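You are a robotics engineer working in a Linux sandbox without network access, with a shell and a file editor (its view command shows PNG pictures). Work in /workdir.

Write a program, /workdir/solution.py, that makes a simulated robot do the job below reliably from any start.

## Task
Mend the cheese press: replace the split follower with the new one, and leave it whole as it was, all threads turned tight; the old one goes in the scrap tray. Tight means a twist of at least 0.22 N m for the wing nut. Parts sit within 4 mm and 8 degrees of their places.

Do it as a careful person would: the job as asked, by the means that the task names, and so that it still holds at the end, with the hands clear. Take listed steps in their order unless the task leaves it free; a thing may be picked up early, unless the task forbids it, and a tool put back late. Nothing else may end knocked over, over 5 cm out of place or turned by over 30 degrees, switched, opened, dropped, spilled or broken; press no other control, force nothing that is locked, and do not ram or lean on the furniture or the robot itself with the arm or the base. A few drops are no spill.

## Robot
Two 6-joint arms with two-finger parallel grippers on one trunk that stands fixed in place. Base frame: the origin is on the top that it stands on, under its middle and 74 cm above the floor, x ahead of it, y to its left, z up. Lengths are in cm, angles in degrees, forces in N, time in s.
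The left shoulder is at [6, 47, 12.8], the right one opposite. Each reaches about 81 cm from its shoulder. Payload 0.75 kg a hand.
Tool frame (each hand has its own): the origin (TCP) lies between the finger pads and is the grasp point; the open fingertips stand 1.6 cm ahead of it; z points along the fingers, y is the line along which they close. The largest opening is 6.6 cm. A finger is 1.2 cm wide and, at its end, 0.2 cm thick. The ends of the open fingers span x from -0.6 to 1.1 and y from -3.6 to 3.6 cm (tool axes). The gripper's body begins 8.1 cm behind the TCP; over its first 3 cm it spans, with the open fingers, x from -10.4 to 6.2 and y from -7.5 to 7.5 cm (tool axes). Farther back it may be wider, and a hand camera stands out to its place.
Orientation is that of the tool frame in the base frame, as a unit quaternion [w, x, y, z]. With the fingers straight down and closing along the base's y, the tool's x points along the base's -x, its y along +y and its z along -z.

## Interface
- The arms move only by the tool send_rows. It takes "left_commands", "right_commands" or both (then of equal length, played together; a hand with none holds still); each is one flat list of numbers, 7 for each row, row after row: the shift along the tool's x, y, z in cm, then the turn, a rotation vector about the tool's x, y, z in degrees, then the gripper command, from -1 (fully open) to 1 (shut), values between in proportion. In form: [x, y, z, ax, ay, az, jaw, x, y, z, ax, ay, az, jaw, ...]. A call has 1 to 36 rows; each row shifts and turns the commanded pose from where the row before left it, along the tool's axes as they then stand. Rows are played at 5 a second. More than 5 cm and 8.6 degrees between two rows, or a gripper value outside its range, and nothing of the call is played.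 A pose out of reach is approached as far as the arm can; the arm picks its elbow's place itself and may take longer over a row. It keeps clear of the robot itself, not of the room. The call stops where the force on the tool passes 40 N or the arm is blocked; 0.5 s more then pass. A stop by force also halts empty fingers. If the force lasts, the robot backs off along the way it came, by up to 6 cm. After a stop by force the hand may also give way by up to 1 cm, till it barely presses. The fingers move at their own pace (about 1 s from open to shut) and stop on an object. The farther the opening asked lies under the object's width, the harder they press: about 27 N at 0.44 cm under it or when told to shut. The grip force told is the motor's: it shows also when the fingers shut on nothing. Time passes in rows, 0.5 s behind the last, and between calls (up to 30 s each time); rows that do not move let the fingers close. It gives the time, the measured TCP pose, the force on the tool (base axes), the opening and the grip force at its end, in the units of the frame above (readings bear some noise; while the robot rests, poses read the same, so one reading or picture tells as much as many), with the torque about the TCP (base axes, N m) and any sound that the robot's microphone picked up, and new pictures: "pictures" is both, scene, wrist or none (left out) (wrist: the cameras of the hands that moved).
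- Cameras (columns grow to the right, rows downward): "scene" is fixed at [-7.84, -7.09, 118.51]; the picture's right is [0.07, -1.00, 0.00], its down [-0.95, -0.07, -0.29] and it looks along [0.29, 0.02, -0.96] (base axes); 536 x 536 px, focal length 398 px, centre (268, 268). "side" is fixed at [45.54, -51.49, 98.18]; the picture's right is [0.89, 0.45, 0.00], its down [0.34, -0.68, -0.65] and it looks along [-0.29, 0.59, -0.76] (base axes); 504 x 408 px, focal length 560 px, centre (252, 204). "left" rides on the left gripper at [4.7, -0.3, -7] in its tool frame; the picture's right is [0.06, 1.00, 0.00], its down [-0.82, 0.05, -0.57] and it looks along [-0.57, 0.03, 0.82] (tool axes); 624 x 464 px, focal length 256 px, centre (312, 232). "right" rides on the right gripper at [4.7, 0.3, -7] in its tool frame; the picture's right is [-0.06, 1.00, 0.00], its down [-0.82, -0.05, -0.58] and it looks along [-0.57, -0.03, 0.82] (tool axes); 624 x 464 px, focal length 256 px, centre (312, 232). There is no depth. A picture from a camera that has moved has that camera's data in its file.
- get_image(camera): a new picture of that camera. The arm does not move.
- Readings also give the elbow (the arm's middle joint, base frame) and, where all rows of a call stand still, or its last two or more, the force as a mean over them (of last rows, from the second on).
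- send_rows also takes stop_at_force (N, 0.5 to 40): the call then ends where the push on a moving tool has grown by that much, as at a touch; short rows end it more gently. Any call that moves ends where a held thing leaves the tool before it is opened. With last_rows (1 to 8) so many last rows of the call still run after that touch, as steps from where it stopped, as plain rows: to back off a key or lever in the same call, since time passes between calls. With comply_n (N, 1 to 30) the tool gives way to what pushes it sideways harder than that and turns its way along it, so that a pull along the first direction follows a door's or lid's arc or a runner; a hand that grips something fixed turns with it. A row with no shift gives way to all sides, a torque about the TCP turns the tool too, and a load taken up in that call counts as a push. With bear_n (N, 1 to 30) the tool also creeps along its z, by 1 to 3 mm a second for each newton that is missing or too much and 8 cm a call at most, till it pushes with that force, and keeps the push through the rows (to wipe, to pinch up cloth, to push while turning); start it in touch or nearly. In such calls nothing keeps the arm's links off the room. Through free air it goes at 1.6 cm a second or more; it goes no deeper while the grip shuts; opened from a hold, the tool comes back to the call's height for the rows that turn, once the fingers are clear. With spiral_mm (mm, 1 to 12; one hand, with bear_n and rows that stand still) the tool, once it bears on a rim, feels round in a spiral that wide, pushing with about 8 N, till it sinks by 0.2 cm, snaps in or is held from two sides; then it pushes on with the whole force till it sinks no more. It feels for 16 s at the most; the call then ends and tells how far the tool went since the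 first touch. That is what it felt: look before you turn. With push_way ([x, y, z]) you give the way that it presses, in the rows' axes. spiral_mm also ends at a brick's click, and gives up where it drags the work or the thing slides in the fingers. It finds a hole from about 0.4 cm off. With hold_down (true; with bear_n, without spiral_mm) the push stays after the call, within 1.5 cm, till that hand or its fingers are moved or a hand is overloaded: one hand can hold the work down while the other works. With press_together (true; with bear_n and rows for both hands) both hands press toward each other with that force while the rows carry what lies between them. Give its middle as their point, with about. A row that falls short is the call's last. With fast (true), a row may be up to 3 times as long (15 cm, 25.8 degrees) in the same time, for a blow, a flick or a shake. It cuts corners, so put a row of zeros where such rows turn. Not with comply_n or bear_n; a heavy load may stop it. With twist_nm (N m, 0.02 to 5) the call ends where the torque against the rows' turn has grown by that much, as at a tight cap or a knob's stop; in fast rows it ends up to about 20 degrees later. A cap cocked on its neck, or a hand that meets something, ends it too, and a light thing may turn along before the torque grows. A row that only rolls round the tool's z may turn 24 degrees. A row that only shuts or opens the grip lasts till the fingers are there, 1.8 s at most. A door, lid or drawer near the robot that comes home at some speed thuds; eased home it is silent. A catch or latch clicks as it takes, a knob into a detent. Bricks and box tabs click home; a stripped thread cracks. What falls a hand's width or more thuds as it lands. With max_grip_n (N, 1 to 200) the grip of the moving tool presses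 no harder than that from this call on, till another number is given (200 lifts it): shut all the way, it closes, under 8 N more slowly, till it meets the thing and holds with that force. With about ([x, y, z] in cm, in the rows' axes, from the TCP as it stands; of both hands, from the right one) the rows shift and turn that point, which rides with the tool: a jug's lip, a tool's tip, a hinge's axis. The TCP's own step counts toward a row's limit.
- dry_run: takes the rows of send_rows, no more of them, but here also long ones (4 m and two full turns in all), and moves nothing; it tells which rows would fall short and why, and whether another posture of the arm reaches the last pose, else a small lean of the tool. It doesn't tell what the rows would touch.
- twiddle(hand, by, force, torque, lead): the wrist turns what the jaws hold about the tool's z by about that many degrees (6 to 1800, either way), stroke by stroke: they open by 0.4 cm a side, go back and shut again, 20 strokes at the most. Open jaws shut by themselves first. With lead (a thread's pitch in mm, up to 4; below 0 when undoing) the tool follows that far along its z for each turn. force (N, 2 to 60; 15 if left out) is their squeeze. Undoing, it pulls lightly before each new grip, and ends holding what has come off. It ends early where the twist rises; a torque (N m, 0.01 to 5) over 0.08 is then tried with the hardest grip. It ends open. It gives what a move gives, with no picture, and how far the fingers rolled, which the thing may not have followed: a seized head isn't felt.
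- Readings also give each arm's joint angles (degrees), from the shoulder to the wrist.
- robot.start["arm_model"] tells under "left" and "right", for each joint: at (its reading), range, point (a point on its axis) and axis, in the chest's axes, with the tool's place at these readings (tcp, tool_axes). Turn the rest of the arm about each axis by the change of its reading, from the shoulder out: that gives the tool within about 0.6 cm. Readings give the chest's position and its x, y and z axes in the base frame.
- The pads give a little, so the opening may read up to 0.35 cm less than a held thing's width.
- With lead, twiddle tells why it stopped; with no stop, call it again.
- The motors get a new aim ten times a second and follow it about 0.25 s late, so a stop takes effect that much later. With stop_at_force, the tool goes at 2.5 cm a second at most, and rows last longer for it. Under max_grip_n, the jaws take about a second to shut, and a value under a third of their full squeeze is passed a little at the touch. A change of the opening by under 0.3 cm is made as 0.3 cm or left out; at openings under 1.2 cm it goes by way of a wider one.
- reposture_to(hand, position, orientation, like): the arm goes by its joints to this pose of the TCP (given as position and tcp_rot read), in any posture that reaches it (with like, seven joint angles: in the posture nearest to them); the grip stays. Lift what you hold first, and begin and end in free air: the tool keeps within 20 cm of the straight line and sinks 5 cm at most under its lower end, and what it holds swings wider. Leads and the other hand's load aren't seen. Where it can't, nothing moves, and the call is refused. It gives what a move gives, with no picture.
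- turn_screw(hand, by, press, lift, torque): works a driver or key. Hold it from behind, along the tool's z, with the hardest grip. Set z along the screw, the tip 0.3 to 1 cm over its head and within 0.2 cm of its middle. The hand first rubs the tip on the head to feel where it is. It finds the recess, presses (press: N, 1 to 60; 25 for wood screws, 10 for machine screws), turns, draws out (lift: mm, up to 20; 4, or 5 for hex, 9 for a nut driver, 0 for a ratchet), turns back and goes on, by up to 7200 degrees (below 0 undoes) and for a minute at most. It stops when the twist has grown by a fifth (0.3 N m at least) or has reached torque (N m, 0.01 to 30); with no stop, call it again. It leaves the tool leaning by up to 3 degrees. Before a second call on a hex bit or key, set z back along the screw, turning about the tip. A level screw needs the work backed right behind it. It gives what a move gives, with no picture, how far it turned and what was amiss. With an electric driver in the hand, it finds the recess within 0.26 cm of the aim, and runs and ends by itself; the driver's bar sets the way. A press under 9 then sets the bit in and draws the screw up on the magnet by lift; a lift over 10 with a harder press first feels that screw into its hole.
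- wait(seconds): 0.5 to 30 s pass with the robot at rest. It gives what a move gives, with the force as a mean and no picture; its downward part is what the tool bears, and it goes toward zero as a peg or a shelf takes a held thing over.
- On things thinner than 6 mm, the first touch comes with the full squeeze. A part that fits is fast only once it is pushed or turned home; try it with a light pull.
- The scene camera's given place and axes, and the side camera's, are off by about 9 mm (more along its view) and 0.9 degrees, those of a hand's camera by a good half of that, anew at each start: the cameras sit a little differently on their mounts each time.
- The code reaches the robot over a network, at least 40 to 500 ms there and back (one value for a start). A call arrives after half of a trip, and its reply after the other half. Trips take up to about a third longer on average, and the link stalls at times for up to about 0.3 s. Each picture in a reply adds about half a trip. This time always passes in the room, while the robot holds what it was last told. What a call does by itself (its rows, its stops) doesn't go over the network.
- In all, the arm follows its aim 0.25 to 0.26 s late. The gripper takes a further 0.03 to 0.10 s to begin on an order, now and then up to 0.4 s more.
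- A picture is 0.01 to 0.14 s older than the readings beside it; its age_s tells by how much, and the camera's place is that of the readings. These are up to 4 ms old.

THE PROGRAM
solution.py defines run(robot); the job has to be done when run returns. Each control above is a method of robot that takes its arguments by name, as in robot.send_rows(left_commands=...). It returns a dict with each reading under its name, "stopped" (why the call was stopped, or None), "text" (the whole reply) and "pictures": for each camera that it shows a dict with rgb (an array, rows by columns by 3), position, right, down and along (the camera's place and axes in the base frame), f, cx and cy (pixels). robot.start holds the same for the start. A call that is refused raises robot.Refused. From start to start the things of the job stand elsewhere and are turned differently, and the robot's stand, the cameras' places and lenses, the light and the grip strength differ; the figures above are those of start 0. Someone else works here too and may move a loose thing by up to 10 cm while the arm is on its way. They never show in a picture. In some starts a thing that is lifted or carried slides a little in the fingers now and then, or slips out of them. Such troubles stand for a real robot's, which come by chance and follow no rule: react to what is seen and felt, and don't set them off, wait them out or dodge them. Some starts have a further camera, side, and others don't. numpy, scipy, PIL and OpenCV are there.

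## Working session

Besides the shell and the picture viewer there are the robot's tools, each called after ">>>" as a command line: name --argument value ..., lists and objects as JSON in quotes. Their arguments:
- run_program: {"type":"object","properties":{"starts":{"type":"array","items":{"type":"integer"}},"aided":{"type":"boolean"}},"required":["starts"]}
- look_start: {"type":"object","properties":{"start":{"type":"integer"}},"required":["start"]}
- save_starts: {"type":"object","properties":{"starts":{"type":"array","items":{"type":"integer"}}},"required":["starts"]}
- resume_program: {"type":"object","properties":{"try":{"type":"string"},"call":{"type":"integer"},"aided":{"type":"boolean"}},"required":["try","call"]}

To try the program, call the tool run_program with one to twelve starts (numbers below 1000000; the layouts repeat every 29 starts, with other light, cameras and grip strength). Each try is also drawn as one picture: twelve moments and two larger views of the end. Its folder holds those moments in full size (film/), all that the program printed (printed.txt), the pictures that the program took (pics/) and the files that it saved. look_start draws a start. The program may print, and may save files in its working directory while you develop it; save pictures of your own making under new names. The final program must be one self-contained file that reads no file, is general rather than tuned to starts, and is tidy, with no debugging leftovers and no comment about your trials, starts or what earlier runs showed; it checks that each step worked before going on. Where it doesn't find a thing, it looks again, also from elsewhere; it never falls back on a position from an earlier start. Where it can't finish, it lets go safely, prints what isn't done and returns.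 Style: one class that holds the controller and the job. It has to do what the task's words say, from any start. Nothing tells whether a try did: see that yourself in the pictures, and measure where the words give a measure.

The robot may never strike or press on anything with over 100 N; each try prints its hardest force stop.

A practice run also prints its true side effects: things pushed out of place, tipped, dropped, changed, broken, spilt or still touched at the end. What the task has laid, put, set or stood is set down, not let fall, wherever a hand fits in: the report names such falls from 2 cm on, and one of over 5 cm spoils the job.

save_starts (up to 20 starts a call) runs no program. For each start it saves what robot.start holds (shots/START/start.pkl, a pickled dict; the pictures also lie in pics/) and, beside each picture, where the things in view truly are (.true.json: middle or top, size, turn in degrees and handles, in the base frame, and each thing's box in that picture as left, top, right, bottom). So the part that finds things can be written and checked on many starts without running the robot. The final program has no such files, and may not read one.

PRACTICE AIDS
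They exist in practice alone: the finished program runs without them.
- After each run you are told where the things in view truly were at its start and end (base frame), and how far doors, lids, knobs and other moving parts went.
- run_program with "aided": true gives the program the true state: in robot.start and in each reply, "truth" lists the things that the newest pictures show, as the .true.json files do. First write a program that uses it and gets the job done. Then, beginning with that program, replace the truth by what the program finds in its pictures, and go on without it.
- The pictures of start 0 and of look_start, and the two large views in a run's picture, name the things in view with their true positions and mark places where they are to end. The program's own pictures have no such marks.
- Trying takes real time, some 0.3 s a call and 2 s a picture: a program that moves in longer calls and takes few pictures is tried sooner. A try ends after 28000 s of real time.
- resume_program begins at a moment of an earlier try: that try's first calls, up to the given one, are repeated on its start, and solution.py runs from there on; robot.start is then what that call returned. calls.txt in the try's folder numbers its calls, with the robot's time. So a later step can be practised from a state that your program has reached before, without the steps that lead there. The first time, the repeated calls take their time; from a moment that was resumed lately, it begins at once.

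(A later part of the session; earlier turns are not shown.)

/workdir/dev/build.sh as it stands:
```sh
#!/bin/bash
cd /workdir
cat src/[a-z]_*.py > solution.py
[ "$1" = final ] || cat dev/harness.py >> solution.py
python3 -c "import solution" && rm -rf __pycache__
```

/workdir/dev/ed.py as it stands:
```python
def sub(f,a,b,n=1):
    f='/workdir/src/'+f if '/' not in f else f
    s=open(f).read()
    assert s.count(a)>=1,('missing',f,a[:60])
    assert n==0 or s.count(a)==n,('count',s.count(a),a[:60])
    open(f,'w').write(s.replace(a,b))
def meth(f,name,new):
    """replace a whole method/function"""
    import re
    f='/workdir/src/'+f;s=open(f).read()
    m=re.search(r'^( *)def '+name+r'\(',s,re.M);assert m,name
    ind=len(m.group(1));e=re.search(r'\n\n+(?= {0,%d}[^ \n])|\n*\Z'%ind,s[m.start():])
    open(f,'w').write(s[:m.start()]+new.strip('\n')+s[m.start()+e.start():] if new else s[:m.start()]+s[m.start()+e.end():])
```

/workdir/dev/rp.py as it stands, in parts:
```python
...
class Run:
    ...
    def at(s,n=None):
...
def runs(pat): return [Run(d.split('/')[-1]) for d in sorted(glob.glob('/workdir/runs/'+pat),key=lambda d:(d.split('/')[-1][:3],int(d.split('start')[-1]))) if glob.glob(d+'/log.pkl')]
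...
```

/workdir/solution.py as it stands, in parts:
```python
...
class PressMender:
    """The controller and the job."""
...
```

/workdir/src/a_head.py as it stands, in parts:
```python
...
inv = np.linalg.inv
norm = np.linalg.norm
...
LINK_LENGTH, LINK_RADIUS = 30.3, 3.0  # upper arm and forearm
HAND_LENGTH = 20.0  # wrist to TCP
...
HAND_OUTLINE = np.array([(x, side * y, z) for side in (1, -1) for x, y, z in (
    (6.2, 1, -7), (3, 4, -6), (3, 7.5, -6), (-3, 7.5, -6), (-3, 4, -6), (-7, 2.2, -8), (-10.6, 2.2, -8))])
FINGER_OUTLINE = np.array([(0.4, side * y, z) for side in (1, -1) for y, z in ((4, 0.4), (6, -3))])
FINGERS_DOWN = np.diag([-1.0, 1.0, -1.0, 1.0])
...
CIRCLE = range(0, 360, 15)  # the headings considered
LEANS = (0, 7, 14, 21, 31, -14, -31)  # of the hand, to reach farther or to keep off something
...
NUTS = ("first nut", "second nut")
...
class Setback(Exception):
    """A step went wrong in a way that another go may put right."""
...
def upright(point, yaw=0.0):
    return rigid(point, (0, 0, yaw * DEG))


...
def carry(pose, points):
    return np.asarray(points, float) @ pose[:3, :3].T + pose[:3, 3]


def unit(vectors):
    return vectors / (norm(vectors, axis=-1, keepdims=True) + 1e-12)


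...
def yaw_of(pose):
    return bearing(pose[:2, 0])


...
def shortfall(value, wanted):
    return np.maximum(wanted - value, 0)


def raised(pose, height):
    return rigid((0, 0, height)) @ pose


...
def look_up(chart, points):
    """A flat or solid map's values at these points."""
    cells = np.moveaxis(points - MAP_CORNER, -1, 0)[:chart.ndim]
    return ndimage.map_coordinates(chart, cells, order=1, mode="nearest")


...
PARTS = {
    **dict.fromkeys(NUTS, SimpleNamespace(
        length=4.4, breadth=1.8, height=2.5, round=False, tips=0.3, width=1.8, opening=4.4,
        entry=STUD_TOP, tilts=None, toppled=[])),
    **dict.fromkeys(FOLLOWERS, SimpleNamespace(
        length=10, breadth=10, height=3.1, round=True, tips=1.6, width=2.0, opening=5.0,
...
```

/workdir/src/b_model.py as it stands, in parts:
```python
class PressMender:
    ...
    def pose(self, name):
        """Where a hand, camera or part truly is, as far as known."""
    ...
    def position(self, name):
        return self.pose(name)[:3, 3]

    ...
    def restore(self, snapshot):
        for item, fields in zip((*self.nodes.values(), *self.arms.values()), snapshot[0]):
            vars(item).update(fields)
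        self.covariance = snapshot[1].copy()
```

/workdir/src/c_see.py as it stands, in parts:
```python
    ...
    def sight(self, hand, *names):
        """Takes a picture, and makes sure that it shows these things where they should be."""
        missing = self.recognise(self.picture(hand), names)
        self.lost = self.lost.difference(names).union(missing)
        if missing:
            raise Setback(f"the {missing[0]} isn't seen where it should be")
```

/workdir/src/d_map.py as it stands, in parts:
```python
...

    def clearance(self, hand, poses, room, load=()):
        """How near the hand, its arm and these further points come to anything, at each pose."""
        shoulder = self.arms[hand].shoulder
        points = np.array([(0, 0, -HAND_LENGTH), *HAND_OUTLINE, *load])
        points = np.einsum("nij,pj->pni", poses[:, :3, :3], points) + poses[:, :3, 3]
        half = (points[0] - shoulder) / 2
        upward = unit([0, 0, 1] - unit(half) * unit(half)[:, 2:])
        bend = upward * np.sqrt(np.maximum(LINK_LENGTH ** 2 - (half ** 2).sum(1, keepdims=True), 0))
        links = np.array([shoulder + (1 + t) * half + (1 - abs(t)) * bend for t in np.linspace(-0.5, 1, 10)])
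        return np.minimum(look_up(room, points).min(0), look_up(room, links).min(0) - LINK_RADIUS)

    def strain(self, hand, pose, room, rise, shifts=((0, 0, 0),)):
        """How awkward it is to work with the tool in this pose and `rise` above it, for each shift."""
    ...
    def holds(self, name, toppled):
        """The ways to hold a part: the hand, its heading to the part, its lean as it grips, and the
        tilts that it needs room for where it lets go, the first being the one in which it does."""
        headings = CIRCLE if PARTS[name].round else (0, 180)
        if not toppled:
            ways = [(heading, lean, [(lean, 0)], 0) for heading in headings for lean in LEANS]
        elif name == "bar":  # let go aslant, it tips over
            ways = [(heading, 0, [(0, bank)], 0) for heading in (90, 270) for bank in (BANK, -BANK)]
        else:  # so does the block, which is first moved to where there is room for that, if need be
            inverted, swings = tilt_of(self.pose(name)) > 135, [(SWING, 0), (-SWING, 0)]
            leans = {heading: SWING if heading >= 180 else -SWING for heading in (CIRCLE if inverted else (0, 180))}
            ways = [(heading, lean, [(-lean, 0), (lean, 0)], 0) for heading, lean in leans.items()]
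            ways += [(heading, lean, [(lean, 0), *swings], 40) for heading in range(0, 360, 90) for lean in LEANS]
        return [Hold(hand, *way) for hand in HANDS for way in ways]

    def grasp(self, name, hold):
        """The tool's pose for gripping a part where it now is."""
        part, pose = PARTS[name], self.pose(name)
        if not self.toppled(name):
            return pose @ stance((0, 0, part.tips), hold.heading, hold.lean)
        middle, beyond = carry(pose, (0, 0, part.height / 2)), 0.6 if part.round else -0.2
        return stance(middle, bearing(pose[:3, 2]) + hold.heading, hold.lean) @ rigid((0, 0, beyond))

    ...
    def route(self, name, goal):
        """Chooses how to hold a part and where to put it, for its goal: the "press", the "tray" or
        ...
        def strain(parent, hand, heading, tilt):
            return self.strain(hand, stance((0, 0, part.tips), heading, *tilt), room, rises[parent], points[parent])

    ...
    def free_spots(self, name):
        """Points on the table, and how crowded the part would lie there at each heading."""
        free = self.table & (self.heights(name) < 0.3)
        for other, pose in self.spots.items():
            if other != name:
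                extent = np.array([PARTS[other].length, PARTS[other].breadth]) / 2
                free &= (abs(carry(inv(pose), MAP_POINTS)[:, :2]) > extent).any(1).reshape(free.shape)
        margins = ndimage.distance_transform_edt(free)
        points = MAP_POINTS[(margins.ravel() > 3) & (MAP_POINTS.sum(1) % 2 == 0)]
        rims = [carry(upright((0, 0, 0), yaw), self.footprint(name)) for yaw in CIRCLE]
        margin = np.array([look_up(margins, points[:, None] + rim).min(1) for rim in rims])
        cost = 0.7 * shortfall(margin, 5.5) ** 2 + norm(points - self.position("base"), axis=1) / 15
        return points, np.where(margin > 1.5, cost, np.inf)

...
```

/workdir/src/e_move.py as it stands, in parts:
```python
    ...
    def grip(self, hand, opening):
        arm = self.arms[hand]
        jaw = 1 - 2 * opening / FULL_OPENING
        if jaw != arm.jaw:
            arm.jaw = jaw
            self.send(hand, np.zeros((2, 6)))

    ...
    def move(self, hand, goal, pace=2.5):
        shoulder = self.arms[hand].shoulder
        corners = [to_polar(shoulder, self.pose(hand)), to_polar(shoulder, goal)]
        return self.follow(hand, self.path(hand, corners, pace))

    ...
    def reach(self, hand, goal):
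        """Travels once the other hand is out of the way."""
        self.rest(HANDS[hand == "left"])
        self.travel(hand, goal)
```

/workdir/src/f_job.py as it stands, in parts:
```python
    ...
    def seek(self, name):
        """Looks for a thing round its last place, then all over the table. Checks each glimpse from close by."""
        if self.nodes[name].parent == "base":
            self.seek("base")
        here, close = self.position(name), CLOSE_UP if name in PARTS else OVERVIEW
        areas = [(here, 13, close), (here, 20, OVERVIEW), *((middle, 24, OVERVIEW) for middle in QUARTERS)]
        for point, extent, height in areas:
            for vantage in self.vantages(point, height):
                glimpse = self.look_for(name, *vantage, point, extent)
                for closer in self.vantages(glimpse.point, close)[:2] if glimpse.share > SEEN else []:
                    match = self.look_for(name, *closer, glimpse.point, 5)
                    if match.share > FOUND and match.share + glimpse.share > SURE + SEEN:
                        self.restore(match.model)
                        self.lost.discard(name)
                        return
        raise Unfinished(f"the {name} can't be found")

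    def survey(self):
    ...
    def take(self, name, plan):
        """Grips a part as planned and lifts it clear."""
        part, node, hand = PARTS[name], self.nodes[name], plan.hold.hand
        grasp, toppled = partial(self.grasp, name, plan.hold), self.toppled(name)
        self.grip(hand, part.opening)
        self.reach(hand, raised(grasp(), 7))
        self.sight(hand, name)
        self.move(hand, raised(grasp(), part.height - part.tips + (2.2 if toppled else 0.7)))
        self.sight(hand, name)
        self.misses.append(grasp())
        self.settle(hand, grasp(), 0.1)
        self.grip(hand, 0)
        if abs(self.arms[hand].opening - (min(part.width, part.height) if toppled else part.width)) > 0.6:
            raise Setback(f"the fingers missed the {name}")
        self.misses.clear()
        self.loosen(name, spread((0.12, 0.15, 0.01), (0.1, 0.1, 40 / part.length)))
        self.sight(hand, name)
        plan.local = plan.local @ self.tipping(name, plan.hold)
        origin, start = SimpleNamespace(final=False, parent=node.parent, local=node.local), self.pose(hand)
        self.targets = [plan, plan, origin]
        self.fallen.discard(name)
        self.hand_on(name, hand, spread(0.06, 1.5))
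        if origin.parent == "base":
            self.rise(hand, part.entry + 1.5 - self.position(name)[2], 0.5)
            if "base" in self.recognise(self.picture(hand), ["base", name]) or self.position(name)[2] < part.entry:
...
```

```bash
cd /workdir; dev/build.sh; cat dev/harness.py; ls runs | tail -30; cat dev/ed.py; cat dev/tl.py
```

```text
# ======================= dev harness
import pickle, time, traceback, inspect
np.set_printoptions(precision=2, suppress=True, linewidth=220)
class Rec:
    def __init__(s, robot):
        s.r = robot; s.start = robot.start; s.Refused = robot.Refused; s.calls = []; s.truth = robot.start.get('truth'); s.clock = 0; s.snaps = []; s.after = {}; s.J = None
    def __getattr__(s, name):
        def call(**kw):
            assert len(s.calls) < 1500, 'call limit'
            if s.calls and s.calls[-1][0] == 'get_image': s.after[len(s.calls)] = s.J.snapshot()
            o = getattr(s.r, name)(**kw)
            slim = {k: v for k, v in o.items() if k != 'pictures'}
            slim['pictures'] = {c: {k: v for k, v in p.items() if k != 'rgb'} for c, p in (o.get('pictures') or {}).items()}
            s.calls.append((name, kw, slim, where()))
            if o.get('truth'): s.truth = o['truth']
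            s.clock = o.get('clock', s.clock)
            if name == 'send_rows':
                h = 'left' if 'left_commands' in kw else 'right'
                snd = [l for l in o['text'].split('\n') if 'sound' in l or 'heard' in l]
                print(len(s.calls), 't%.0f' % s.clock, where(), h[0], len(kw[h + '_commands']) // 7, np.array(o[h + '_position']), 'F', np.array(o[h + '_wrist_force']), 'Tz', o[h + '_ft_torque'][2], 'w', o[h + '_gripper_width'], ('STOP ' + o['stopped'][:110]) if o['stopped'] else '', *snd)
            return o
        return call
def where():
    f = inspect.currentframe(); out = []
    while f:
        n = f.f_code.co_name
        if n == 'mend': break
        if n not in ('where', 'call', 'send', 'follow', 'wrapped', 'picture', '<genexpr>', '<lambda>', 'insist', 'sight', 'recognise', 'remove_nut', 'run_down', 'match'): out.append(n)
        f = f.f_back
    return '/'.join(out[::-1][-4:])
TRUE = {'base': ('press base', 9.25), 'new follower': ('new follower', 1.55), 'split follower': ('split follower', 1.55), 'block': ('pusher block', 2.5), 'bar': ('press bar', 0.9), 'first nut': ('wing nut', 1.22), 'second nut': ('wing nut', 1.22), 'mould': ('cheese mould', 4), 'tray': ('scrap', .4)}
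def versus(J, truth, names):
    out = ''
    for n in names:
        if n in TRUE and truth:
            c = carry(J.pose(n), (0, 0, TRUE[n][1])); ts = [t for t in truth if t['name'] == TRUE[n][0]]
            if ts:
                t = min(ts, key=lambda t: norm(t.get('centre', t.get('top')) - c))
                out += ' | %s %s' % (n, c - t.get('centre', t.get('top')))
                if n in ('base', 'bar') + NUTS: out += ' y%.1f' % wrap(yaw_of(J.pose(n)) - t['yaw'], 180)
                if t.get('tilt') or tilt_of(J.pose(n)) > 1: out += ' tilt %.1f/%s' % (tilt_of(J.pose(n)), t.get('tilt'))
    return out
PROBE = False
def probe(J, R):
    for nut, way in ((NUTS[1], -1), (NUTS[0], 1)):
        hand, end = J.straddle(nut, way); J.grip(hand, 0); out = []
        def yaw():
            T = R.truth; return min([t for t in T if t['name'] == 'wing nut'], key=lambda t: norm(t['centre'] - J.position(nut)))['yaw'] - [t for t in T if t['name'] == 'press base'][0]['yaw']
        y0 = yaw(); b0 = [t for t in R.truth if t['name'] == 'press base'][0]['yaw']
        for _ in range(22):
            J.roll(hand, way * 2.5); d = wrap(yaw() - y0); db = wrap([t for t in R.truth if t['name'] == 'press base'][0]['yaw'] - b0); out.append('%.2f/%.0f/%.0f' % (J.arms[hand].twist, d, db))
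            if abs(d) > 6 or abs(J.arms[hand].twist) > 0.6 or abs(db) > 3: break
        print('PROBE', way, *out); J.grip(hand, FULL_OPENING); J.rise(hand, 4)
def run(robot):
    R = Rec(robot); J = R.J = PressMender(R); t0 = time.time()
    pic, fit, settle = J.picture, J.fit, J.settle
    def picture(camera):
        v = pic(camera); R.snaps.append((len(R.calls), camera, where(), J.snapshot(), J.table, J.clutter, dict(J.spots))); return v
    def wrapped(view, names=None):
        o = fit(view, names)
        if 'search' not in where(): print('  FIT', len(R.calls), where(), {k[:6]: round(float(v), 2) for k, v in sorted(o.items())}, versus(J, R.truth, sorted(o)))
        return o
    J.picture, J.fit = picture, wrapped
    def wrapped(hand, goal, *a, **k):
        o = settle(hand, goal, *a, **k); print('  SETTLED', (J.pose(hand) - goal)[:3, 3], turn_of(inv(goal) @ J.pose(hand)) / DEG); return o
    J.settle = wrapped
    search = J.search
    def wrapped(view, name, *a):
        o = search(view, name, *a); b = J.snapshot(); J.restore(o.model); print('  SEARCH', len(R.calls), where(), name, '%.2f' % o[0], versus(J, R.truth, [name, 'base'])); J.restore(b); return o
    J.search = wrapped
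    for E in (Setback, Unfinished):
        E.__init__ = lambda s, *a: print('!!!!', type(s).__name__, len(R.calls), *a)
    try:
        J.mend()
        print('MENDED at call', len(R.calls), J.turns)
        if PROBE and max(J.turns.values()) < 1 and J.nodes['new follower'].parent == 'base': probe(J, R)
    except Exception: print('!!!! CRASH', traceback.format_exc())
    finally:
        R.snaps.append((len(R.calls), None, 'end', J.snapshot(), J.table, J.clutter, dict(J.spots)))
        st = dict(robot.start); st['pictures'] = {c: {k: v for k, v in p.items() if k != 'rgb'} for c, p in st['pictures'].items()}
        pickle.dump((st, R.calls, R.snaps, R.after), open('log.pkl', 'wb'))
        print('END clock', R.clock, 'real %.0f' % (time.time() - t0), 'cpu %.0f' % time.process_time(), 'pictures', len(R.snaps)); print(' ' * 3000)
_take = PressMender.take
def take(J, name, plan):
    print('TAKE', len(J.robot.calls), name, tuple(plan.hold)[:3], plan.hold.tilts[0], 'to', plan.parent, plan.local[:3, 3], 'tilt %.0f' % tilt_of(J.pose(name))); _take(J, name, plan)
take.__code__ = take.__code__.replace(co_name='wrapped'); PressMender.take = take
019_start40
019_start41
019_start43
019_start45
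019_start47
019_start55
020_start32
020_start33
020_start34
020_start38
020_start39
020_start41
020_start42
020_start43
020_start51
020_start54
020_start56
020_start59
021_start102
021_start103
021_start104
021_start105
021_start106
021_start107
021_start87
021_start89
021_start93
021_start94
021_start95
021_start98
def sub(f,a,b,n=1):
    f='/workdir/src/'+f if '/' not in f else f
    s=open(f).read()
    assert s.count(a)>=1,('missing',f,a[:60])
    assert n==0 or s.count(a)==n,('count',s.count(a),a[:60])
    open(f,'w').write(s.replace(a,b))
def meth(f,name,new):
    """replace a whole method/function"""
    import re
    f='/workdir/src/'+f;s=open(f).read()
    m=re.search(r'^( *)def '+name+r'\(',s,re.M);assert m,name
    ind=len(m.group(1));e=re.search(r'\n\n+(?= {0,%d}[^ \n])|\n*\Z'%ind,s[m.start():])
    open(f,'w').write(s[:m.start()]+new.strip('\n')+s[m.start()+e.start():] if new else s[:m.start()]+s[m.start()+e.end():])
from rp import *
# tl.py run from to thing
R=Run(sys.argv[1]);a,b=int(sys.argv[2]),int(sys.argv[3])
import re
for i,(name,kw,o,wh) in enumerate(R.calls[a-1:b],a):
    if name!='send_rows': continue
    h='left' if 'left_commands' in kw else 'right';p=np.array(o[h+'_position']);T=o.get('truth') or []
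    rows=np.array(kw[h+'_commands']).reshape(-1,7)
    s=' | '.join('%s %s %.0f t%s'%(t['name'].split()[-1][:3],t['centre'],t['yaw'],t['tilt']) for t in T if any(n in t['name'] for n in sys.argv[4:]) and 'centre' in t)
    snd=[l for l in o['text'].split('\n') if 'sound' in l or 'heard' in l]
    print(re.sub(' +',' ',' '.join(map(str,(i,'/'.join(w[:5] for w in wh.split('/')[-2:]),h[0],'%.0f'%rows[:,5].sum(),p.round(1),'F',np.round(o[h+'_wrist_force']).astype(int),'T',o[h+'_ft_torque'][2],'w',o[h+'_gripper_width'],'|',s,(o['stopped'] or '')[:90],*snd)))).replace('[ ','[').replace(',',''))
```

```bash
cd /workdir/dev; export OMP_NUM_THREADS=1; cat ev.py; cat pl.py; cat off.py
```

```text
from rp import *
import re
for R in runs(sys.argv[1]):
    txt=open(R.dir+'/printed.txt').read();m=re.search(r'MENDED at call (\d+)',txt);n=int(m.group(1)) if m else len(R.calls)
    Ts=[c[2]['truth'] for c in R.calls[:n] if c[0]=='send_rows' and c[2].get('truth')];s=''
    if Ts:
        T=Ts[-1];B=[t for t in T if t['name']=='press base'][0];P=inv(upright((*B['centre'][:2],0),B['yaw']))
        for t in T:
            z={'whey pan':3.8,'cheese mould':7.4,'new follower':10.5,'pusher block':12.7,'press bar':16.1,'wing nut':18.2}.get(t['name'])
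            if z:
                c=carry(P,t['centre'])
                if 'nut' in t['name']: c[0]=abs(c[0])-10
                s+=' %s %.2f%s'%(t['name'].split()[-1][:3],norm(c-(0,0,z)),'/t%d'%t['tilt'] if t['tilt'] else '')
    print(R.name,'OK ' if 'is mended' in txt else 'FAIL',n,s,'searches',txt.count('SEARCH')-3)
    for l in txt.split('\n'):
        if l.startswith(('!!!!','PROBE')): print('     ',l.replace('!!!! ','').replace(" where it should be","")[:230])
    for i,c in enumerate(R.calls[:n],1):
        for l in c[2]['text'].split('\n'):
            if 'sound' in l or 'heard' in l: print('      SOUND',i,c[3],l[:100])
"""offline planning test: whole sequence on logged layouts"""
from rp import *
import multiprocessing as mp,os
cv2.setNumThreads(1)
MOVE=float(os.environ.get('M',0))
exec(os.environ.get('X',''))
by={}
for d in sorted(glob.glob('/workdir/runs/01[2-9]*')):
    if glob.glob(d+'/log.pkl'): by[int(d.split('start')[-1])%29]=d.split('/')[-1]
def one(k):
    R=Run(by[k]);n=[s[0] for s in R.snaps if 'straddle' in s[2]]
    if not n: return '%d none'%k
    J=rechart(R);J.spots={};rng=np.random.default_rng(k+int(os.environ.get('S',0)));t0=time.time();J.reserve();out=[]
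    for nut in NUTS:
        h,m=J.window(nut);out.append('%s%d'%(h[0],wrap(m-bearing(J.position(nut)-J.arms[h].shoulder))))
    for name,goal in [*[(x,'table') for x in (*NUTS,'bar','block')],('split follower','tray'),*[(x,'press') for x in ('new follower','block','bar',*NUTS)]]:
        s=name[:3]
        if J.nodes[name].parent is None and MOVE:
            free=J.table&(J.heights(name)<.3);mg=ndimage.distance_transform_edt(free)
            for _ in range(50):
                p=rigid(np.r_[unit(rng.normal(size=2))*rng.uniform(.4,1)*MOVE,0])@J.pose(name)@upright((0,0,0),rng.uniform(-25,25))
                if look_up(mg,carry(p,J.footprint(name))).min()>1: J.nodes[name].local=p;break
        for _ in range(4):
            if J.nodes[name].parent is None: J.nodes[name].local=J.pose(name)@upright((*rng.normal(size=2)*.4,0),rng.normal()*2)
            p=J.route(name,goal)
            if not p: out.append(s+' NOPLAN');return '%2d '%k+' '.join(out)
            room=J.room(name);a=J.strain(p.hold.hand,J.grasp(name,p.hold),room,4)[0]
            J.place(name,p.parent,p.local@J.tipping(name,p.hold),spread(.1,.1));b=J.strain(p.hold.hand,J.grasp(name,p.hold),room,4)[0]
            s+=':%s%s%.0f/%.0f'%(p.hold.hand[0],'L%d,'%p.hold.lean if p.hold.lean else '',a,b)
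            if p.parent is None: s+='m%.0f'%look_up(ndimage.distance_transform_edt(J.table&(J.heights(name)<.3)),carry(J.pose(name),J.footprint(name))).min()
            if p.final: break
        else: s+=' LOOP'
        out.append(s)
    return '%2d '%k+' '.join(out)+' %.0fs'%(time.time()-t0)
if __name__=='__main__':
    ks=[int(a) for a in sys.argv[1:]] or sorted(by)
    with mp.Pool(2) as p: print(*p.map(one,ks),sep='\n')
"""final offsets of block and follower: truth against the model, after release and at the end"""
from rp import *
for R in runs(sys.argv[1]):
    out='';big=0
    for name in ('new follower','block'):
        ns=[s[0] for s in R.snaps if s[2].endswith('put') and s[0] in R.after and s[0]>255]
        for n in ns:
            J=R.at()[0];J.restore(R.after[n])
            if J.nodes[name].parent=='base': break
        else: continue
        def tr(n):
            T=[c[2]['truth'] for c in R.calls[:n] if c[0]=='send_rows' and c[2].get('truth')][-1];B=[t for t in T if t['name']=='press base'][0]
            return (np.array([t for t in T if t['name']==TRUE[name][0]][0]['centre'])-B['centre'])[:2]
        e=(J.position(name)-J.position('base'))[:2];big=max(big,norm(tr(n)),norm(tr(len(R.calls))),norm(e))
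        out+=' | %s %d est %s true %s end %s'%(name[:3],n,e,tr(n).round(1),tr(len(R.calls)).round(1))
    if big>float(sys.argv[2]): print(R.name,out)
```

```bash
cd /workdir/dev; export OMP_NUM_THREADS=1; cat rp.py; cat > q.py <<'E'
from rp import *
# when does the block move after its release?
for R in runs(sys.argv[1]):
    prev=None;out=[]
    for i,(name,kw,o,wh) in enumerate(R.calls,1):
        if name!='send_rows' or not o.get('truth') or i<255: continue
        T={t['name']:t for t in o['truth'] if 'centre' in t}
        if not all(k in T for k in ('press base','pusher block','new follower','cheese mould')): continue
        B=T['press base'];P=inv(upright((*B['centre'][:2],0),B['yaw']))
        b,f,m=(carry(P,T[k]['centre']) for k in ('pusher block','new follower','cheese mould'))
        if abs(b[2]-12.7)>.15 or norm(b[:2])>1 or norm(f[:2])>1: continue
        if prev is None or norm(b-prev)>.14:
            out.append('   %d %s blk %s fol %s mou %s'%(i,wh,b[:2].round(2),f[:2].round(2),m[:2].round(2)));prev=b
    print(R.name,'end',b[:2].round(2));print(*out,sep='\n')
E
python3 q.py '02[01]*'
```

```text
"""Offline access to logged runs."""
import glob,pickle,sys,time,json
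from lv import grid,zoom
exec(''.join(open(f).read() for f in sorted(glob.glob('/workdir/src/[a-z]_*.py'))))
exec(open('/workdir/dev/harness.py').read())
class Run:
    def __init__(s,name):
        s.dir=sorted(glob.glob('/workdir/runs/'+name))[0];s.name=s.dir.split('/')[-1]
        s.start,s.calls,s.snaps,s.after=(*pickle.load(open(s.dir+'/log.pkl','rb')),{})[:4]
    def rgb(s,n,c):
        fs=sorted(glob.glob(f'{s.dir}/pics/*_{c}.png'),key=lambda f:int(f.split('/')[-1].split('_')[0]))
        return cv2.imread(fs[sum(c in x[2]['pictures'] for x in s.calls[:n])])[...,::-1].copy()
    def view(s,n):
        (c,p),=s.calls[n-1][2]['pictures'].items();return make_view(c,dict(p,rgb=s.rgb(n,c)))
    def truth(s,n): return s.calls[n-1][2].get('truth')
    def at(s,n=None):
        sn=s.snaps[-1] if n is None else [x for x in s.snaps if x[0]==n][0]
        J=PressMender(SimpleNamespace(start=s.start));J.restore(sn[3]);J.table,J.clutter,J.spots=sn[4:7];J.spots=dict(J.spots)
        pad=(MAP_SHAPE[1]-J.table.shape[1])//2;J.table,J.clutter=(np.pad(m,((0,0),(pad,pad))) for m in (J.table,J.clutter))
        if J.clutter.dtype==bool: J.clutter=J.clutter*27.
        if sn[1] in HANDS: J.hand=sn[1]
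        for k in SOLIDS:
            if J.nodes[k].solids: J.nodes[k].solids=SOLIDS[k]
        return J,(s.view(sn[0]) if sn[1] else None)
def runs(pat): return [Run(d.split('/')[-1]) for d in sorted(glob.glob('/workdir/runs/'+pat),key=lambda d:(d.split('/')[-1][:3],int(d.split('start')[-1]))) if glob.glob(d+'/log.pkl')]
def draw(J,v,sc=1,crop=None,txt=None,names=None):
    im=zoom((v.image-15).clip(0,255).astype(np.uint8),sc,crop,txt);o=np.array(crop[:2]) if crop else 0
    for p in (J.edges(v,names or list(J.nodes)).pixel-o+.5)*sc-.5: cv2.circle(im,tuple((p*16).round().astype(int)),12,(0,255,255),-1,cv2.LINE_AA,4)
    return im
def rechart(R):
    n=[s[0] for s in R.snaps if s[1]=='scene'][1];J,v=R.at(n)
    def views():
        for k in (n,n+1,n+2):
            v=R.view(k)
            for h in HANDS: J.nodes[h].solids=finger_solids(J.arms[h].opening) if v.eye.startswith(h) else []
            yield v
    J.chart(views());return J
def layouts():
    L={}
    for d in sorted(glob.glob('/workdir/runs/0[1-9]*')):
        if glob.glob(d+'/log.pkl') and d.split('/')[-1]>'012': L[int(d.split('start')[-1])%29]=d.split('/')[-1]
    return L
020_start32 end [0. 0.]
   421 bring/put/lower/move blk [ 0.08 -0.06] fol [ 0.08 -0.06] mou [0. 0.]
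   446 bring/put/lower/move blk [-0.06 -0.08] fol [0. 0.] mou [0. 0.]
   576 tighten/turn_nut/stroke/roll blk [-0.08  0.06] fol [0. 0.] mou [-0.08  0.06]
020_start33 end [-0.1  0.1]
   316 bring/put/lower/move blk [-0.2   0.11] fol [-0.1  0. ] mou [0. 0.]
020_start34 end [-0.13  0.06]
   344 bring/put/lower/move blk [-0.  0.] fol [0.06 0.13] mou [-0.  0.]
   372 bring/put/grip blk [-0.13  0.06] fol [0.06 0.13] mou [-0.  0.]
020_start38 end [-0.2 -0. ]
   321 bring/put/lower/move blk [-0.1 -0. ] fol [-0.1 -0.1] mou [-0.1 -0. ]
020_start39 end [0.2  0.03]
   351 bring/put/lower/move blk [0.1  0.01] fol [ 0. -0.] mou [ 0. -0.]
   378 bring/put/grip blk [ 0.01 -0.1 ] fol [-0.09 -0.11] mou [-0.1  -0.01]
   418 turn_nut/stroke/roll blk [0.1  0.01] fol [ 0. -0.] mou [ 0. -0.]
   507 tighten/turn_nut/stroke/roll blk [ 0.01 -0.1 ] fol [ 0.01 -0.1 ] mou [-0.1  -0.01]
   511 tighten/turn_nut/stroke/roll blk [0.1  0.01] fol [0. 0.] mou [0. 0.]
020_start41 end [0.03 0.09]
   333 bring/put/lower/move blk [ 0.09 -0.03] fol [-0.03 -0.09] mou [0. 0.]
   335 bring/put/grip blk [0. 0.] fol [-0.03 -0.09] mou [0. 0.]
020_start42 end [-0.05  0.08]
   333 bring/put/lower/move blk [ 0.05 -0.08] fol [0. 0.] mou [0. 0.]
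   335 bring/put/grip blk [0. 0.] fol [0. 0.] mou [0. 0.]
   520 tighten/turn_nut/stroke/roll blk [0.03 0.14] fol [0.03 0.14] mou [0.03 0.14]
020_start43 end [-0.11  0.09]
   330 bring/put/lower/move blk [-0.1  -0.01] fol [ 0.01 -0.1 ] mou [ 0. -0.]
   425 turn_nut/stroke/roll blk [-0.21  0.08] fol [-0.1  -0.01] mou [0. 0.]
020_start51 end [-0.05 -0.08]
   329 bring/put/lower/move blk [0. 0.] fol [-0.08  0.05] mou [0. 0.]
   391 put/insert/lower/move blk [ 0.03 -0.14] fol [-0.11 -0.17] mou [-0.05 -0.08]
   445 turn_nut/stroke/grip blk [0. 0.] fol [-0.14 -0.03] mou [0. 0.]
   529 tighten/turn_nut/stroke/roll blk [ 0.03 -0.14] fol [-0.11 -0.17] mou [-0.05 -0.08]
020_start54 end [0. 0.]
   374 bring/put/lower/move blk [-0.01  0.1 ] fol [-0.01  0.1 ] mou [0. 0.]
   468 turn_nut/stroke/roll blk [0. 0.] fol [0.1  0.01] mou [0. 0.]
020_start56 end [0. 0.]
   332 bring/put/lower/move blk [0. 0.] fol [0. 0.] mou [0. 0.]
020_start59 end [0.01 0.2 ]
   389 bring/put/lower/move blk [0.02 0.3 ] fol [0.02 0.3 ] mou [0.01 0.1 ]
021_start87 end [-0.05 -0.09]
   330 bring/put/lower/move blk [0. 0.] fol [0.05 0.09] mou [0. 0.]
021_start89 end [0.31 0.03]
   325 bring/put/lower/move blk [0.02 0.1 ] fol [0.02 0.1 ] mou [-0.1   0.02]
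   370 bring/take/reach/travel blk [0.12 0.07] fol [0.02 0.1 ] mou [-0.1   0.02]
   378 bring/take/reach/travel blk [0.24 0.15] fol [0.12 0.07] mou [-0.07  0.12]
   455 turn_nut/stroke/grip blk [0.31 0.03] fol [0.22 0.05] mou [0. 0.]
021_start93 end [0. 0.]
   341 bring/put/lower/move blk [0. 0.] fol [0. 0.] mou [-0.04  0.09]
   502 tighten/turn_nut/stroke/roll blk [0.06 0.13] fol [0.09 0.04] mou [-0.04  0.09]
   515 tighten/turn_nut/stroke/roll blk [0. 0.] fol [0. 0.] mou [-0.13  0.06]
021_start94 end [-0.  0.]
   348 bring/put/lower/move blk [0. 0.] fol [0. 0.] mou [0. 0.]
   488 bring/put/lower/move blk [-0.14  0.01] fol [-0.07  0.07] mou [0. 0.]
   534 tighten/turn_nut/stroke/roll blk [-0.  0.] fol [-0.  0.] mou [-0.  0.]
021_start95 end [ 0.09 -0.04]
   323 bring/put/lower/move blk [-0.  0.] fol [-0.  0.] mou [-0.  0.]
   416 turn_nut/stroke/grip blk [ 0.05 -0.13] fol [-0.04 -0.09] mou [-0.04 -0.09]
021_start98 end [0.06 0.08]
   329 bring/put/lower/move blk [0. 0.] fol [0.14 0.02] mou [0. 0.]
   490 tighten/turn_nut/stroke/grip blk [0.14 0.02] fol [0.14 0.02] mou [0. 0.]
021_start102 end [-0.13  0.06]
   356 bring/put/lower/move blk [-0.04  0.09] fol [ 0. -0.] mou [ 0. -0.]
   461 turn_nut/stroke/roll blk [-0.09 -0.04] fol [ 0.04 -0.09] mou [ 0. -0.]
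   464 turn_nut/stroke/grip blk [-0.04  0.09] fol [0.09 0.04] mou [0.06 0.13]
   558 tighten/turn_nut/stroke/roll blk [-0.09 -0.04] fol [ 0.04 -0.09] mou [-0.  0.]
021_start103 end [0. 0.]
   355 bring/put/lower/move blk [ 0. -0.] fol [0.1  0.02] mou [ 0. -0.]
   441 turn_nut/stroke/roll blk [-0.08 -0.12] fol [0. 0.] mou [-0.1  -0.02]
   512 tighten/turn_nut/stroke/roll blk [0. 0.] fol [0. 0.] mou [0. 0.]
021_start104 end [121.88 -34.05]

021_start105 end [0.02 0.1 ]
   329 bring/put/lower/move blk [0.02 0.1 ] fol [0.02 0.1 ] mou [0. 0.]
021_start106 end [-0.16  0.12]
   335 bring/put/lower/move blk [0.14 0.02] fol [ 0.08 -0.06] mou [ 0.08 -0.06]
   337 bring/put/grip blk [0.06 0.08] fol [ 0.08 -0.06] mou [ 0.08 -0.06]
   368 bring/put/grip blk [-0.08  0.06] fol [-0. -0.] mou [-0. -0.]
   504 tighten/turn_nut/stroke/roll blk [-0.22  0.04] fol [-0.14 -0.02] mou [-0.14 -0.02]
021_start107 end [0.03 0.1 ]
   364 bring/put/lower/move blk [0.07 0.19] fol [0. 0.] mou [0. 0.]
```

```bash
cd /workdir/dev; export OMP_NUM_THREADS=1; cat > q.py <<'E'
from ed import *
sub('a_head.py','''FINGER_OUTLINE =''','''HAND_CORE = np.array([(0, y, -9) for y in (-4.5, -1.5, 1.5, 4.5)] + [(3.2, 0, -10), (-4, 0, -11), (-7.6, 0, -11)])
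FINGER_OUTLINE =''')
meth('d_map.py','clearance','''
    def clearance(self, hand, poses, room, load=()):
        """How near the hand, its arm and these further points come to anything, at each pose."""
        shoulder = self.arms[hand].shoulder
        (wrist,), core, skin = (np.einsum("nij,pj->pni", poses[:, :3, :3], points) + poses[:, :3, 3]
                                for points in ([(0, 0, -HAND_LENGTH)], HAND_CORE, [*HAND_OUTLINE, *load]))
        half = (wrist - shoulder) / 2
        upward = unit([0, 0, 1] - unit(half) * unit(half)[:, 2:])
        bend = upward * np.sqrt(np.maximum(LINK_LENGTH ** 2 - (half ** 2).sum(1, keepdims=True), 0))
        links = [shoulder + (1 + t) * half + (1 - abs(t)) * bend for t in np.linspace(-0.5, 1, 10)]
        return np.minimum(look_up(room, skin).min(0), look_up(room, np.r_[core, links]).min(0) - LINK_RADIUS)
''')
sub('d_map.py','''        headings = CIRCLE if PARTS[name].round else (0, 180)
        if not toppled:
            ways = [(heading, lean, [(lean, 0)], 0) for heading in headings for lean in LEANS]
''','''        headings, skews = CIRCLE if PARTS[name].round else (0, 180), (0, 45, -45) if name in NUTS else [0]
        if not toppled:
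            ways = [(heading + skew, lean, [(lean, 0)], abs(skew) / 3)
                    for heading, skew, lean in itertools.product(headings, skews, LEANS)]
''')
sub('d_map.py','''        cost = 0.7 * shortfall(margin, 5.5) ** 2 + norm(points - self.position("base"), axis=1) / 15
''','''        brink = look_up(ndimage.distance_transform_edt(self.table | (self.clutter > 0)), points)
        cost = (0.7 * shortfall(margin, 5.5) ** 2 + shortfall(brink, 6 + 2 * PARTS[name].height) ** 2 / 12
                + norm(points - self.position("base"), axis=1) / 15)
''')
sub('d_map.py','''"""Points on the table, and how crowded the part would lie there at each heading."""''','''"""Points on the table, and how crowded or near its edge the part would lie there at each heading."""''')
sub('f_job.py','''        self.grip(hand, part.opening)
        self.reach(hand, raised(grasp(), 7))
        self.sight(hand, name)
        self.move(hand, raised(grasp(), part.height - part.tips + (2.2 if toppled else 0.7)))
        self.sight(hand, name)
        self.misses.append(grasp())
''','''        self.misses.append(grasp())
        self.grip(hand, part.opening)
        self.reach(hand, raised(grasp(), 7))
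        self.sight(hand, name)
        if self.move(hand, raised(grasp(), part.height - part.tips + (2.2 if toppled else 0.7))):
            raise Setback(f"the {hand} hand met something")
        self.sight(hand, name)
''')
sub('f_job.py','''                        self.lost.discard(name)
                        return
''','''                        self.lost.discard(name)
                        self.misses.clear()
                        return
''')
E
python3 q.py; grep -n "TAKE\|!!!!\|STOP" ../runs/021_start89/printed.txt | cut -c1-220 | head -60
```

```text
126:TAKE 98 first nut ('right', 0, 0) (0, 0) to None [ 32. -10.   0.] tilt 0
249:TAKE 191 second nut ('left', 0, 0) (0, 0) to None [19. 29.  0.] tilt 0
271:TAKE 211 bar ('left', 0, 0) (0, 0) to None [29. 25.  0.] tilt 0
295:TAKE 232 block ('left', 30, 0) (0, 0) to None [11. 25.  0.] tilt 0
317:TAKE 252 split follower ('right', 150, 7) (7, 0) to tray [0.  0.  0.4] tilt 0
341:TAKE 273 new follower ('right', 45, 7) (7, 0) to base [-0. -0.  9.] tilt 0
379:TAKE 304 block ('left', 30, 0) (0, 0) to base [ 0.   0.  10.2] tilt 0
414:TAKE 329 bar ('left', 0, 0) (0, 0) to base [-0.   0.  15.2] tilt 0
447:TAKE 358 first nut ('right', 0, 0) (0, 0) to base [10.    0.   17.75] tilt 0
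454:!!!! Setback 362 the first nut isn't seen where it should be
464:TAKE 368 first nut ('right', 0, 0) (0, 0) to base [10.    0.   17.75] tilt 0
468:372 t835 bring/take/move r 5 [ 24.84 -10.27  10.25] F [-3.4 -6.8 -2. ] Tz 0.02 w 4.35 STOP stopped in row 3 (right hand): the force on the tool passed its limit at 57 N (the readings are from after the
470:374 t838 bring/take/settle/move r 8 [25.18 -9.91 10.09] F [-2.1 -4.7 -0.4] Tz 0.17 w 4.35 STOP stopped in row 4 (right hand): the force on the tool passed its limit at 66 N (the readings are from after the
471:!!!! Setback 374 the right hand met something
475:TAKE 376 first nut ('right', 0, 0) (0, 0) to base [10.   -0.   17.75] tilt 0
479:380 t853 bring/take/move r 5 [24.97 -9.97 10.38] F [-4.1 -9.  -2.1] Tz -0.02 w 4.39 STOP stopped in row 3 (right hand): the force on the tool passed its limit at 64 N (the readings are from after the
481:382 t856 bring/take/settle/move r 8 [25.34 -9.51 10.14] F [-1.9 -2.6 -0.3] Tz 0.11 w 4.39 STOP stopped in row 4 (right hand): the force on the tool passed its limit at 65 N (the readings are from after the
482:!!!! Setback 382 the right hand met something
486:TAKE 384 first nut ('right', 180, 7) (7, 0) to base [10.    0.   17.75] tilt 0
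490:388 t876 bring/take/move r 5 [ 24.6  -10.39  10.29] F [-3.1 -4.6 -1.4] Tz -0.03 w 4.39 STOP stopped in row 3 (right hand): the force on the tool passed its limit at 48 N (the readings are from after the
492:390 t879 bring/take/settle/move r 8 [ 24.92 -10.02   9.93] F [-4.8 -8.6 -2.4] Tz -0.11 w 4.39 STOP stopped in row 4 (right hand): the force on the tool passed its limit at 48 N (the readings are from after the
493:!!!! Setback 390 the right hand met something
497:TAKE 392 first nut ('right', 180, -31) (-31, 0) to base [10.    0.   17.75] tilt 0
649:TAKE 505 second nut ('left', 0, 0) (0, 0) to base [-10.     0.    17.75] tilt 0
766:593 t1312 tighten/turn_nut/stroke/roll l 26 [16.69 14.78 19.23] F [ 0.4 -2.   3.9] Tz -0.02 w 1.6 STOP stopped in row 22 (left hand): the torque grew by the amount asked; the commanded pose is now the measured one
767:594 t1314 tighten/turn_nut/stroke/roll l 15 [16.7  14.8  19.24] F [ 0.2 -1.9  3.2] Tz -0.01 w 1.6 STOP stopped in row 4 (left hand): the torque grew by the amount asked; the commanded pose is now the measured one
785:610 t1348 tighten/turn_nut/stroke/roll r 25 [21.47 -4.29 19.04] F [-0.6 -1.5  0.3] Tz -0.01 w 1.6 STOP stopped in row 7 (right hand): the torque grew by the amount asked; the commanded pose is now the measured one
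786:611 t1350 tighten/turn_nut/stroke/roll r 36 [21.48 -4.3  19.05] F [0.  0.1 1.5] Tz -0.04 w 1.6 STOP stopped in row 4 (right hand): the torque grew by the amount asked; the commanded pose is now the measured one
804:627 t1382 tighten/turn_nut/stroke/roll l 9 [16.72 14.78 19.12] F [ 0.5 -2.5  3.8] Tz 0.07 w 1.6 STOP stopped in row 6 (left hand): the torque grew by the amount asked; the commanded pose is now the measured one
805:628 t1384 tighten/turn_nut/stroke/roll l 13 [16.72 14.78 19.12] F [ 0.5 -1.3  3.1] Tz 0.08 w 1.62 STOP stopped in row 3 (left hand): the torque grew by the amount asked; the commanded pose is now the measured one
```

```bash
cd /workdir/dev; export OMP_NUM_THREADS=1; diff -r ../src ../src_bak_020 | head -80; cat > q.py <<'E'
from rp import *
R=Run('021_start89')
n=[s[0] for s in R.snaps if s[0]>368][0];J,v=R.at(n);J.restore(R.after[n])
print(J.position('first nut'),yaw_of(J.pose('first nut')),J.position('base'),yaw_of(J.pose('base')))
room=J.room('first nut')
c=sorted((float(h.cost+J.strain(h.hand,J.grasp('first nut',h),room,6)[0]),h.hand,h.heading,h.lean,float(J.clearance(h.hand,J.grasp('first nut',h)[None],room)[0])) for h in J.holds('first nut',False))
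for x in c[:14]: print('%.1f %s %d %d gap %.1f'%x)
for x in c:
    if x[1]=='right' and x[2] in (0,180): print('   %.1f %s %d %d gap %.1f'%x)
t=time.time();p=J.route('first nut','press');print(p.hold,p.parent,p.local[:3,3],time.time()-t)
E
python3 q.py
```

```text
diff -r ../src/a_head.py ../src_bak_020/a_head.py
43d42
< HAND_CORE = np.array([(0, y, -9) for y in (-4.5, -1.5, 1.5, 4.5)] + [(3.2, 0, -10), (-4, 0, -11), (-7.6, 0, -11)])
diff -r ../src/d_map.py ../src_bak_020/d_map.py
64,66c64,66
<         (wrist,), core, skin = (np.einsum("nij,pj->pni", poses[:, :3, :3], points) + poses[:, :3, 3]
<                                 for points in ([(0, 0, -HAND_LENGTH)], HAND_CORE, [*HAND_OUTLINE, *load]))
<         half = (wrist - shoulder) / 2
---
>         points = np.array([(0, 0, -HAND_LENGTH), *HAND_OUTLINE, *load])
>         points = np.einsum("nij,pj->pni", poses[:, :3, :3], points) + poses[:, :3, 3]
>         half = (points[0] - shoulder) / 2
69,70c69,70
<         links = [shoulder + (1 + t) * half + (1 - abs(t)) * bend for t in np.linspace(-0.5, 1, 10)]
<         return np.minimum(look_up(room, skin).min(0), look_up(room, np.r_[core, links]).min(0) - LINK_RADIUS)
---
>         links = np.array([shoulder + (1 + t) * half + (1 - abs(t)) * bend for t in np.linspace(-0.5, 1, 10)])
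>         return np.minimum(look_up(room, points).min(0), look_up(room, links).min(0) - LINK_RADIUS)
93c93
<         headings, skews = CIRCLE if PARTS[name].round else (0, 180), (0, 45, -45) if name in NUTS else [0]
---
>         headings = CIRCLE if PARTS[name].round else (0, 180)
95,96c95
<             ways = [(heading + skew, lean, [(lean, 0)], abs(skew) / 3)
<                     for heading, skew, lean in itertools.product(headings, skews, LEANS)]
---
>             ways = [(heading, lean, [(lean, 0)], 0) for heading in headings for lean in LEANS]
158c157
<         """Points on the table, and how crowded or near its edge the part would lie there at each heading."""
---
>         """Points on the table, and how crowded the part would lie there at each heading."""
168,170c167
<         brink = look_up(ndimage.distance_transform_edt(self.table | (self.clutter > 0)), points)
<         cost = (0.7 * shortfall(margin, 5.5) ** 2 + shortfall(brink, 6 + 2 * PARTS[name].height) ** 2 / 12
<                 + norm(points - self.position("base"), axis=1) / 15)
---
>         cost = 0.7 * shortfall(margin, 5.5) ** 2 + norm(points - self.position("base"), axis=1) / 15
diff -r ../src/f_job.py ../src_bak_020/f_job.py
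59d58
<                         self.misses.clear()
191d189
<         self.misses.append(grasp())
195,196c193
<         if self.move(hand, raised(grasp(), part.height - part.tips + (2.2 if toppled else 0.7))):
<             raise Setback(f"the {hand} hand met something")
---
>         self.move(hand, raised(grasp(), part.height - part.tips + (2.2 if toppled else 0.7)))
197a195
>         self.misses.append(grasp())
[ 24.39 -11.01   0.  ] 27.364435432791147 [18.81  5.46 -0.  ] -76.44848220900845
31.2 right -45 -14 gap 2.2
44.9 right -45 -31 gap 2.9
74.2 right 135 31 gap 1.1
76.4 right 135 21 gap 0.5
82.2 right 45 31 gap 0.7
129.1 right 180 -31 gap 0.6
inf left -45 -31 gap -0.3
inf left -45 -14 gap -2.9
inf left -45 0 gap -1.9
inf left -45 7 gap -1.0
inf left -45 14 gap -2.3
inf left -45 21 gap -3.0
inf left -45 31 gap -3.0
inf left 0 -31 gap 0.2
   129.1 right 180 -31 gap 0.6
   inf right 0 -31 gap 0.2
   inf right 0 -14 gap -1.0
   inf right 0 0 gap -2.2
   inf right 0 7 gap -1.7
   inf right 0 14 gap -1.8
   inf right 0 21 gap -1.2
   inf right 0 31 gap 0.0
   inf right 180 -14 gap -1.5
   inf right 180 0 gap -1.8
   inf right 180 7 gap -2.3
   inf right 180 14 gap -1.8
   inf right 180 21 gap -0.6
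   inf right 180 31 gap 0.0
Hold(hand='right', heading=-45, lean=-14, tilts=[(-14, 0)], cost=15.0) base [10.  0. 17.] 4.77230167388916
```

```bash
cd /workdir/dev; export OMP_NUM_THREADS=1; ./build.sh; cat >> ../solution.py <<'E'
_holds = PressMender.holds
def holds(J, name, toppled):
    hs = _holds(J, name, toppled)
    if name == NUTS[1] and J.nodes[name].parent is None: hs = [h._replace(cost=15 - h.cost) for h in hs]
    return hs
PressMender.holds = holds
E
sed -i "s#runs/01\[2-9\]\*#runs/0[12]*#; s#if glob.glob(d+'/log.pkl'): by#if glob.glob(d+'/log.pkl') and d.split('/')[-1]>'012': by#" pl.py; df -h /workdir | tail -1; nohup sh -c 'python3 pl.py > /tmp/pl0.txt 2>&1; M=10 python3 pl.py > /tmp/pl10.txt 2>&1' >/dev/null 2>&1 &
```

```text
/dev/vda        252G  8.6G   73G  11% /
```

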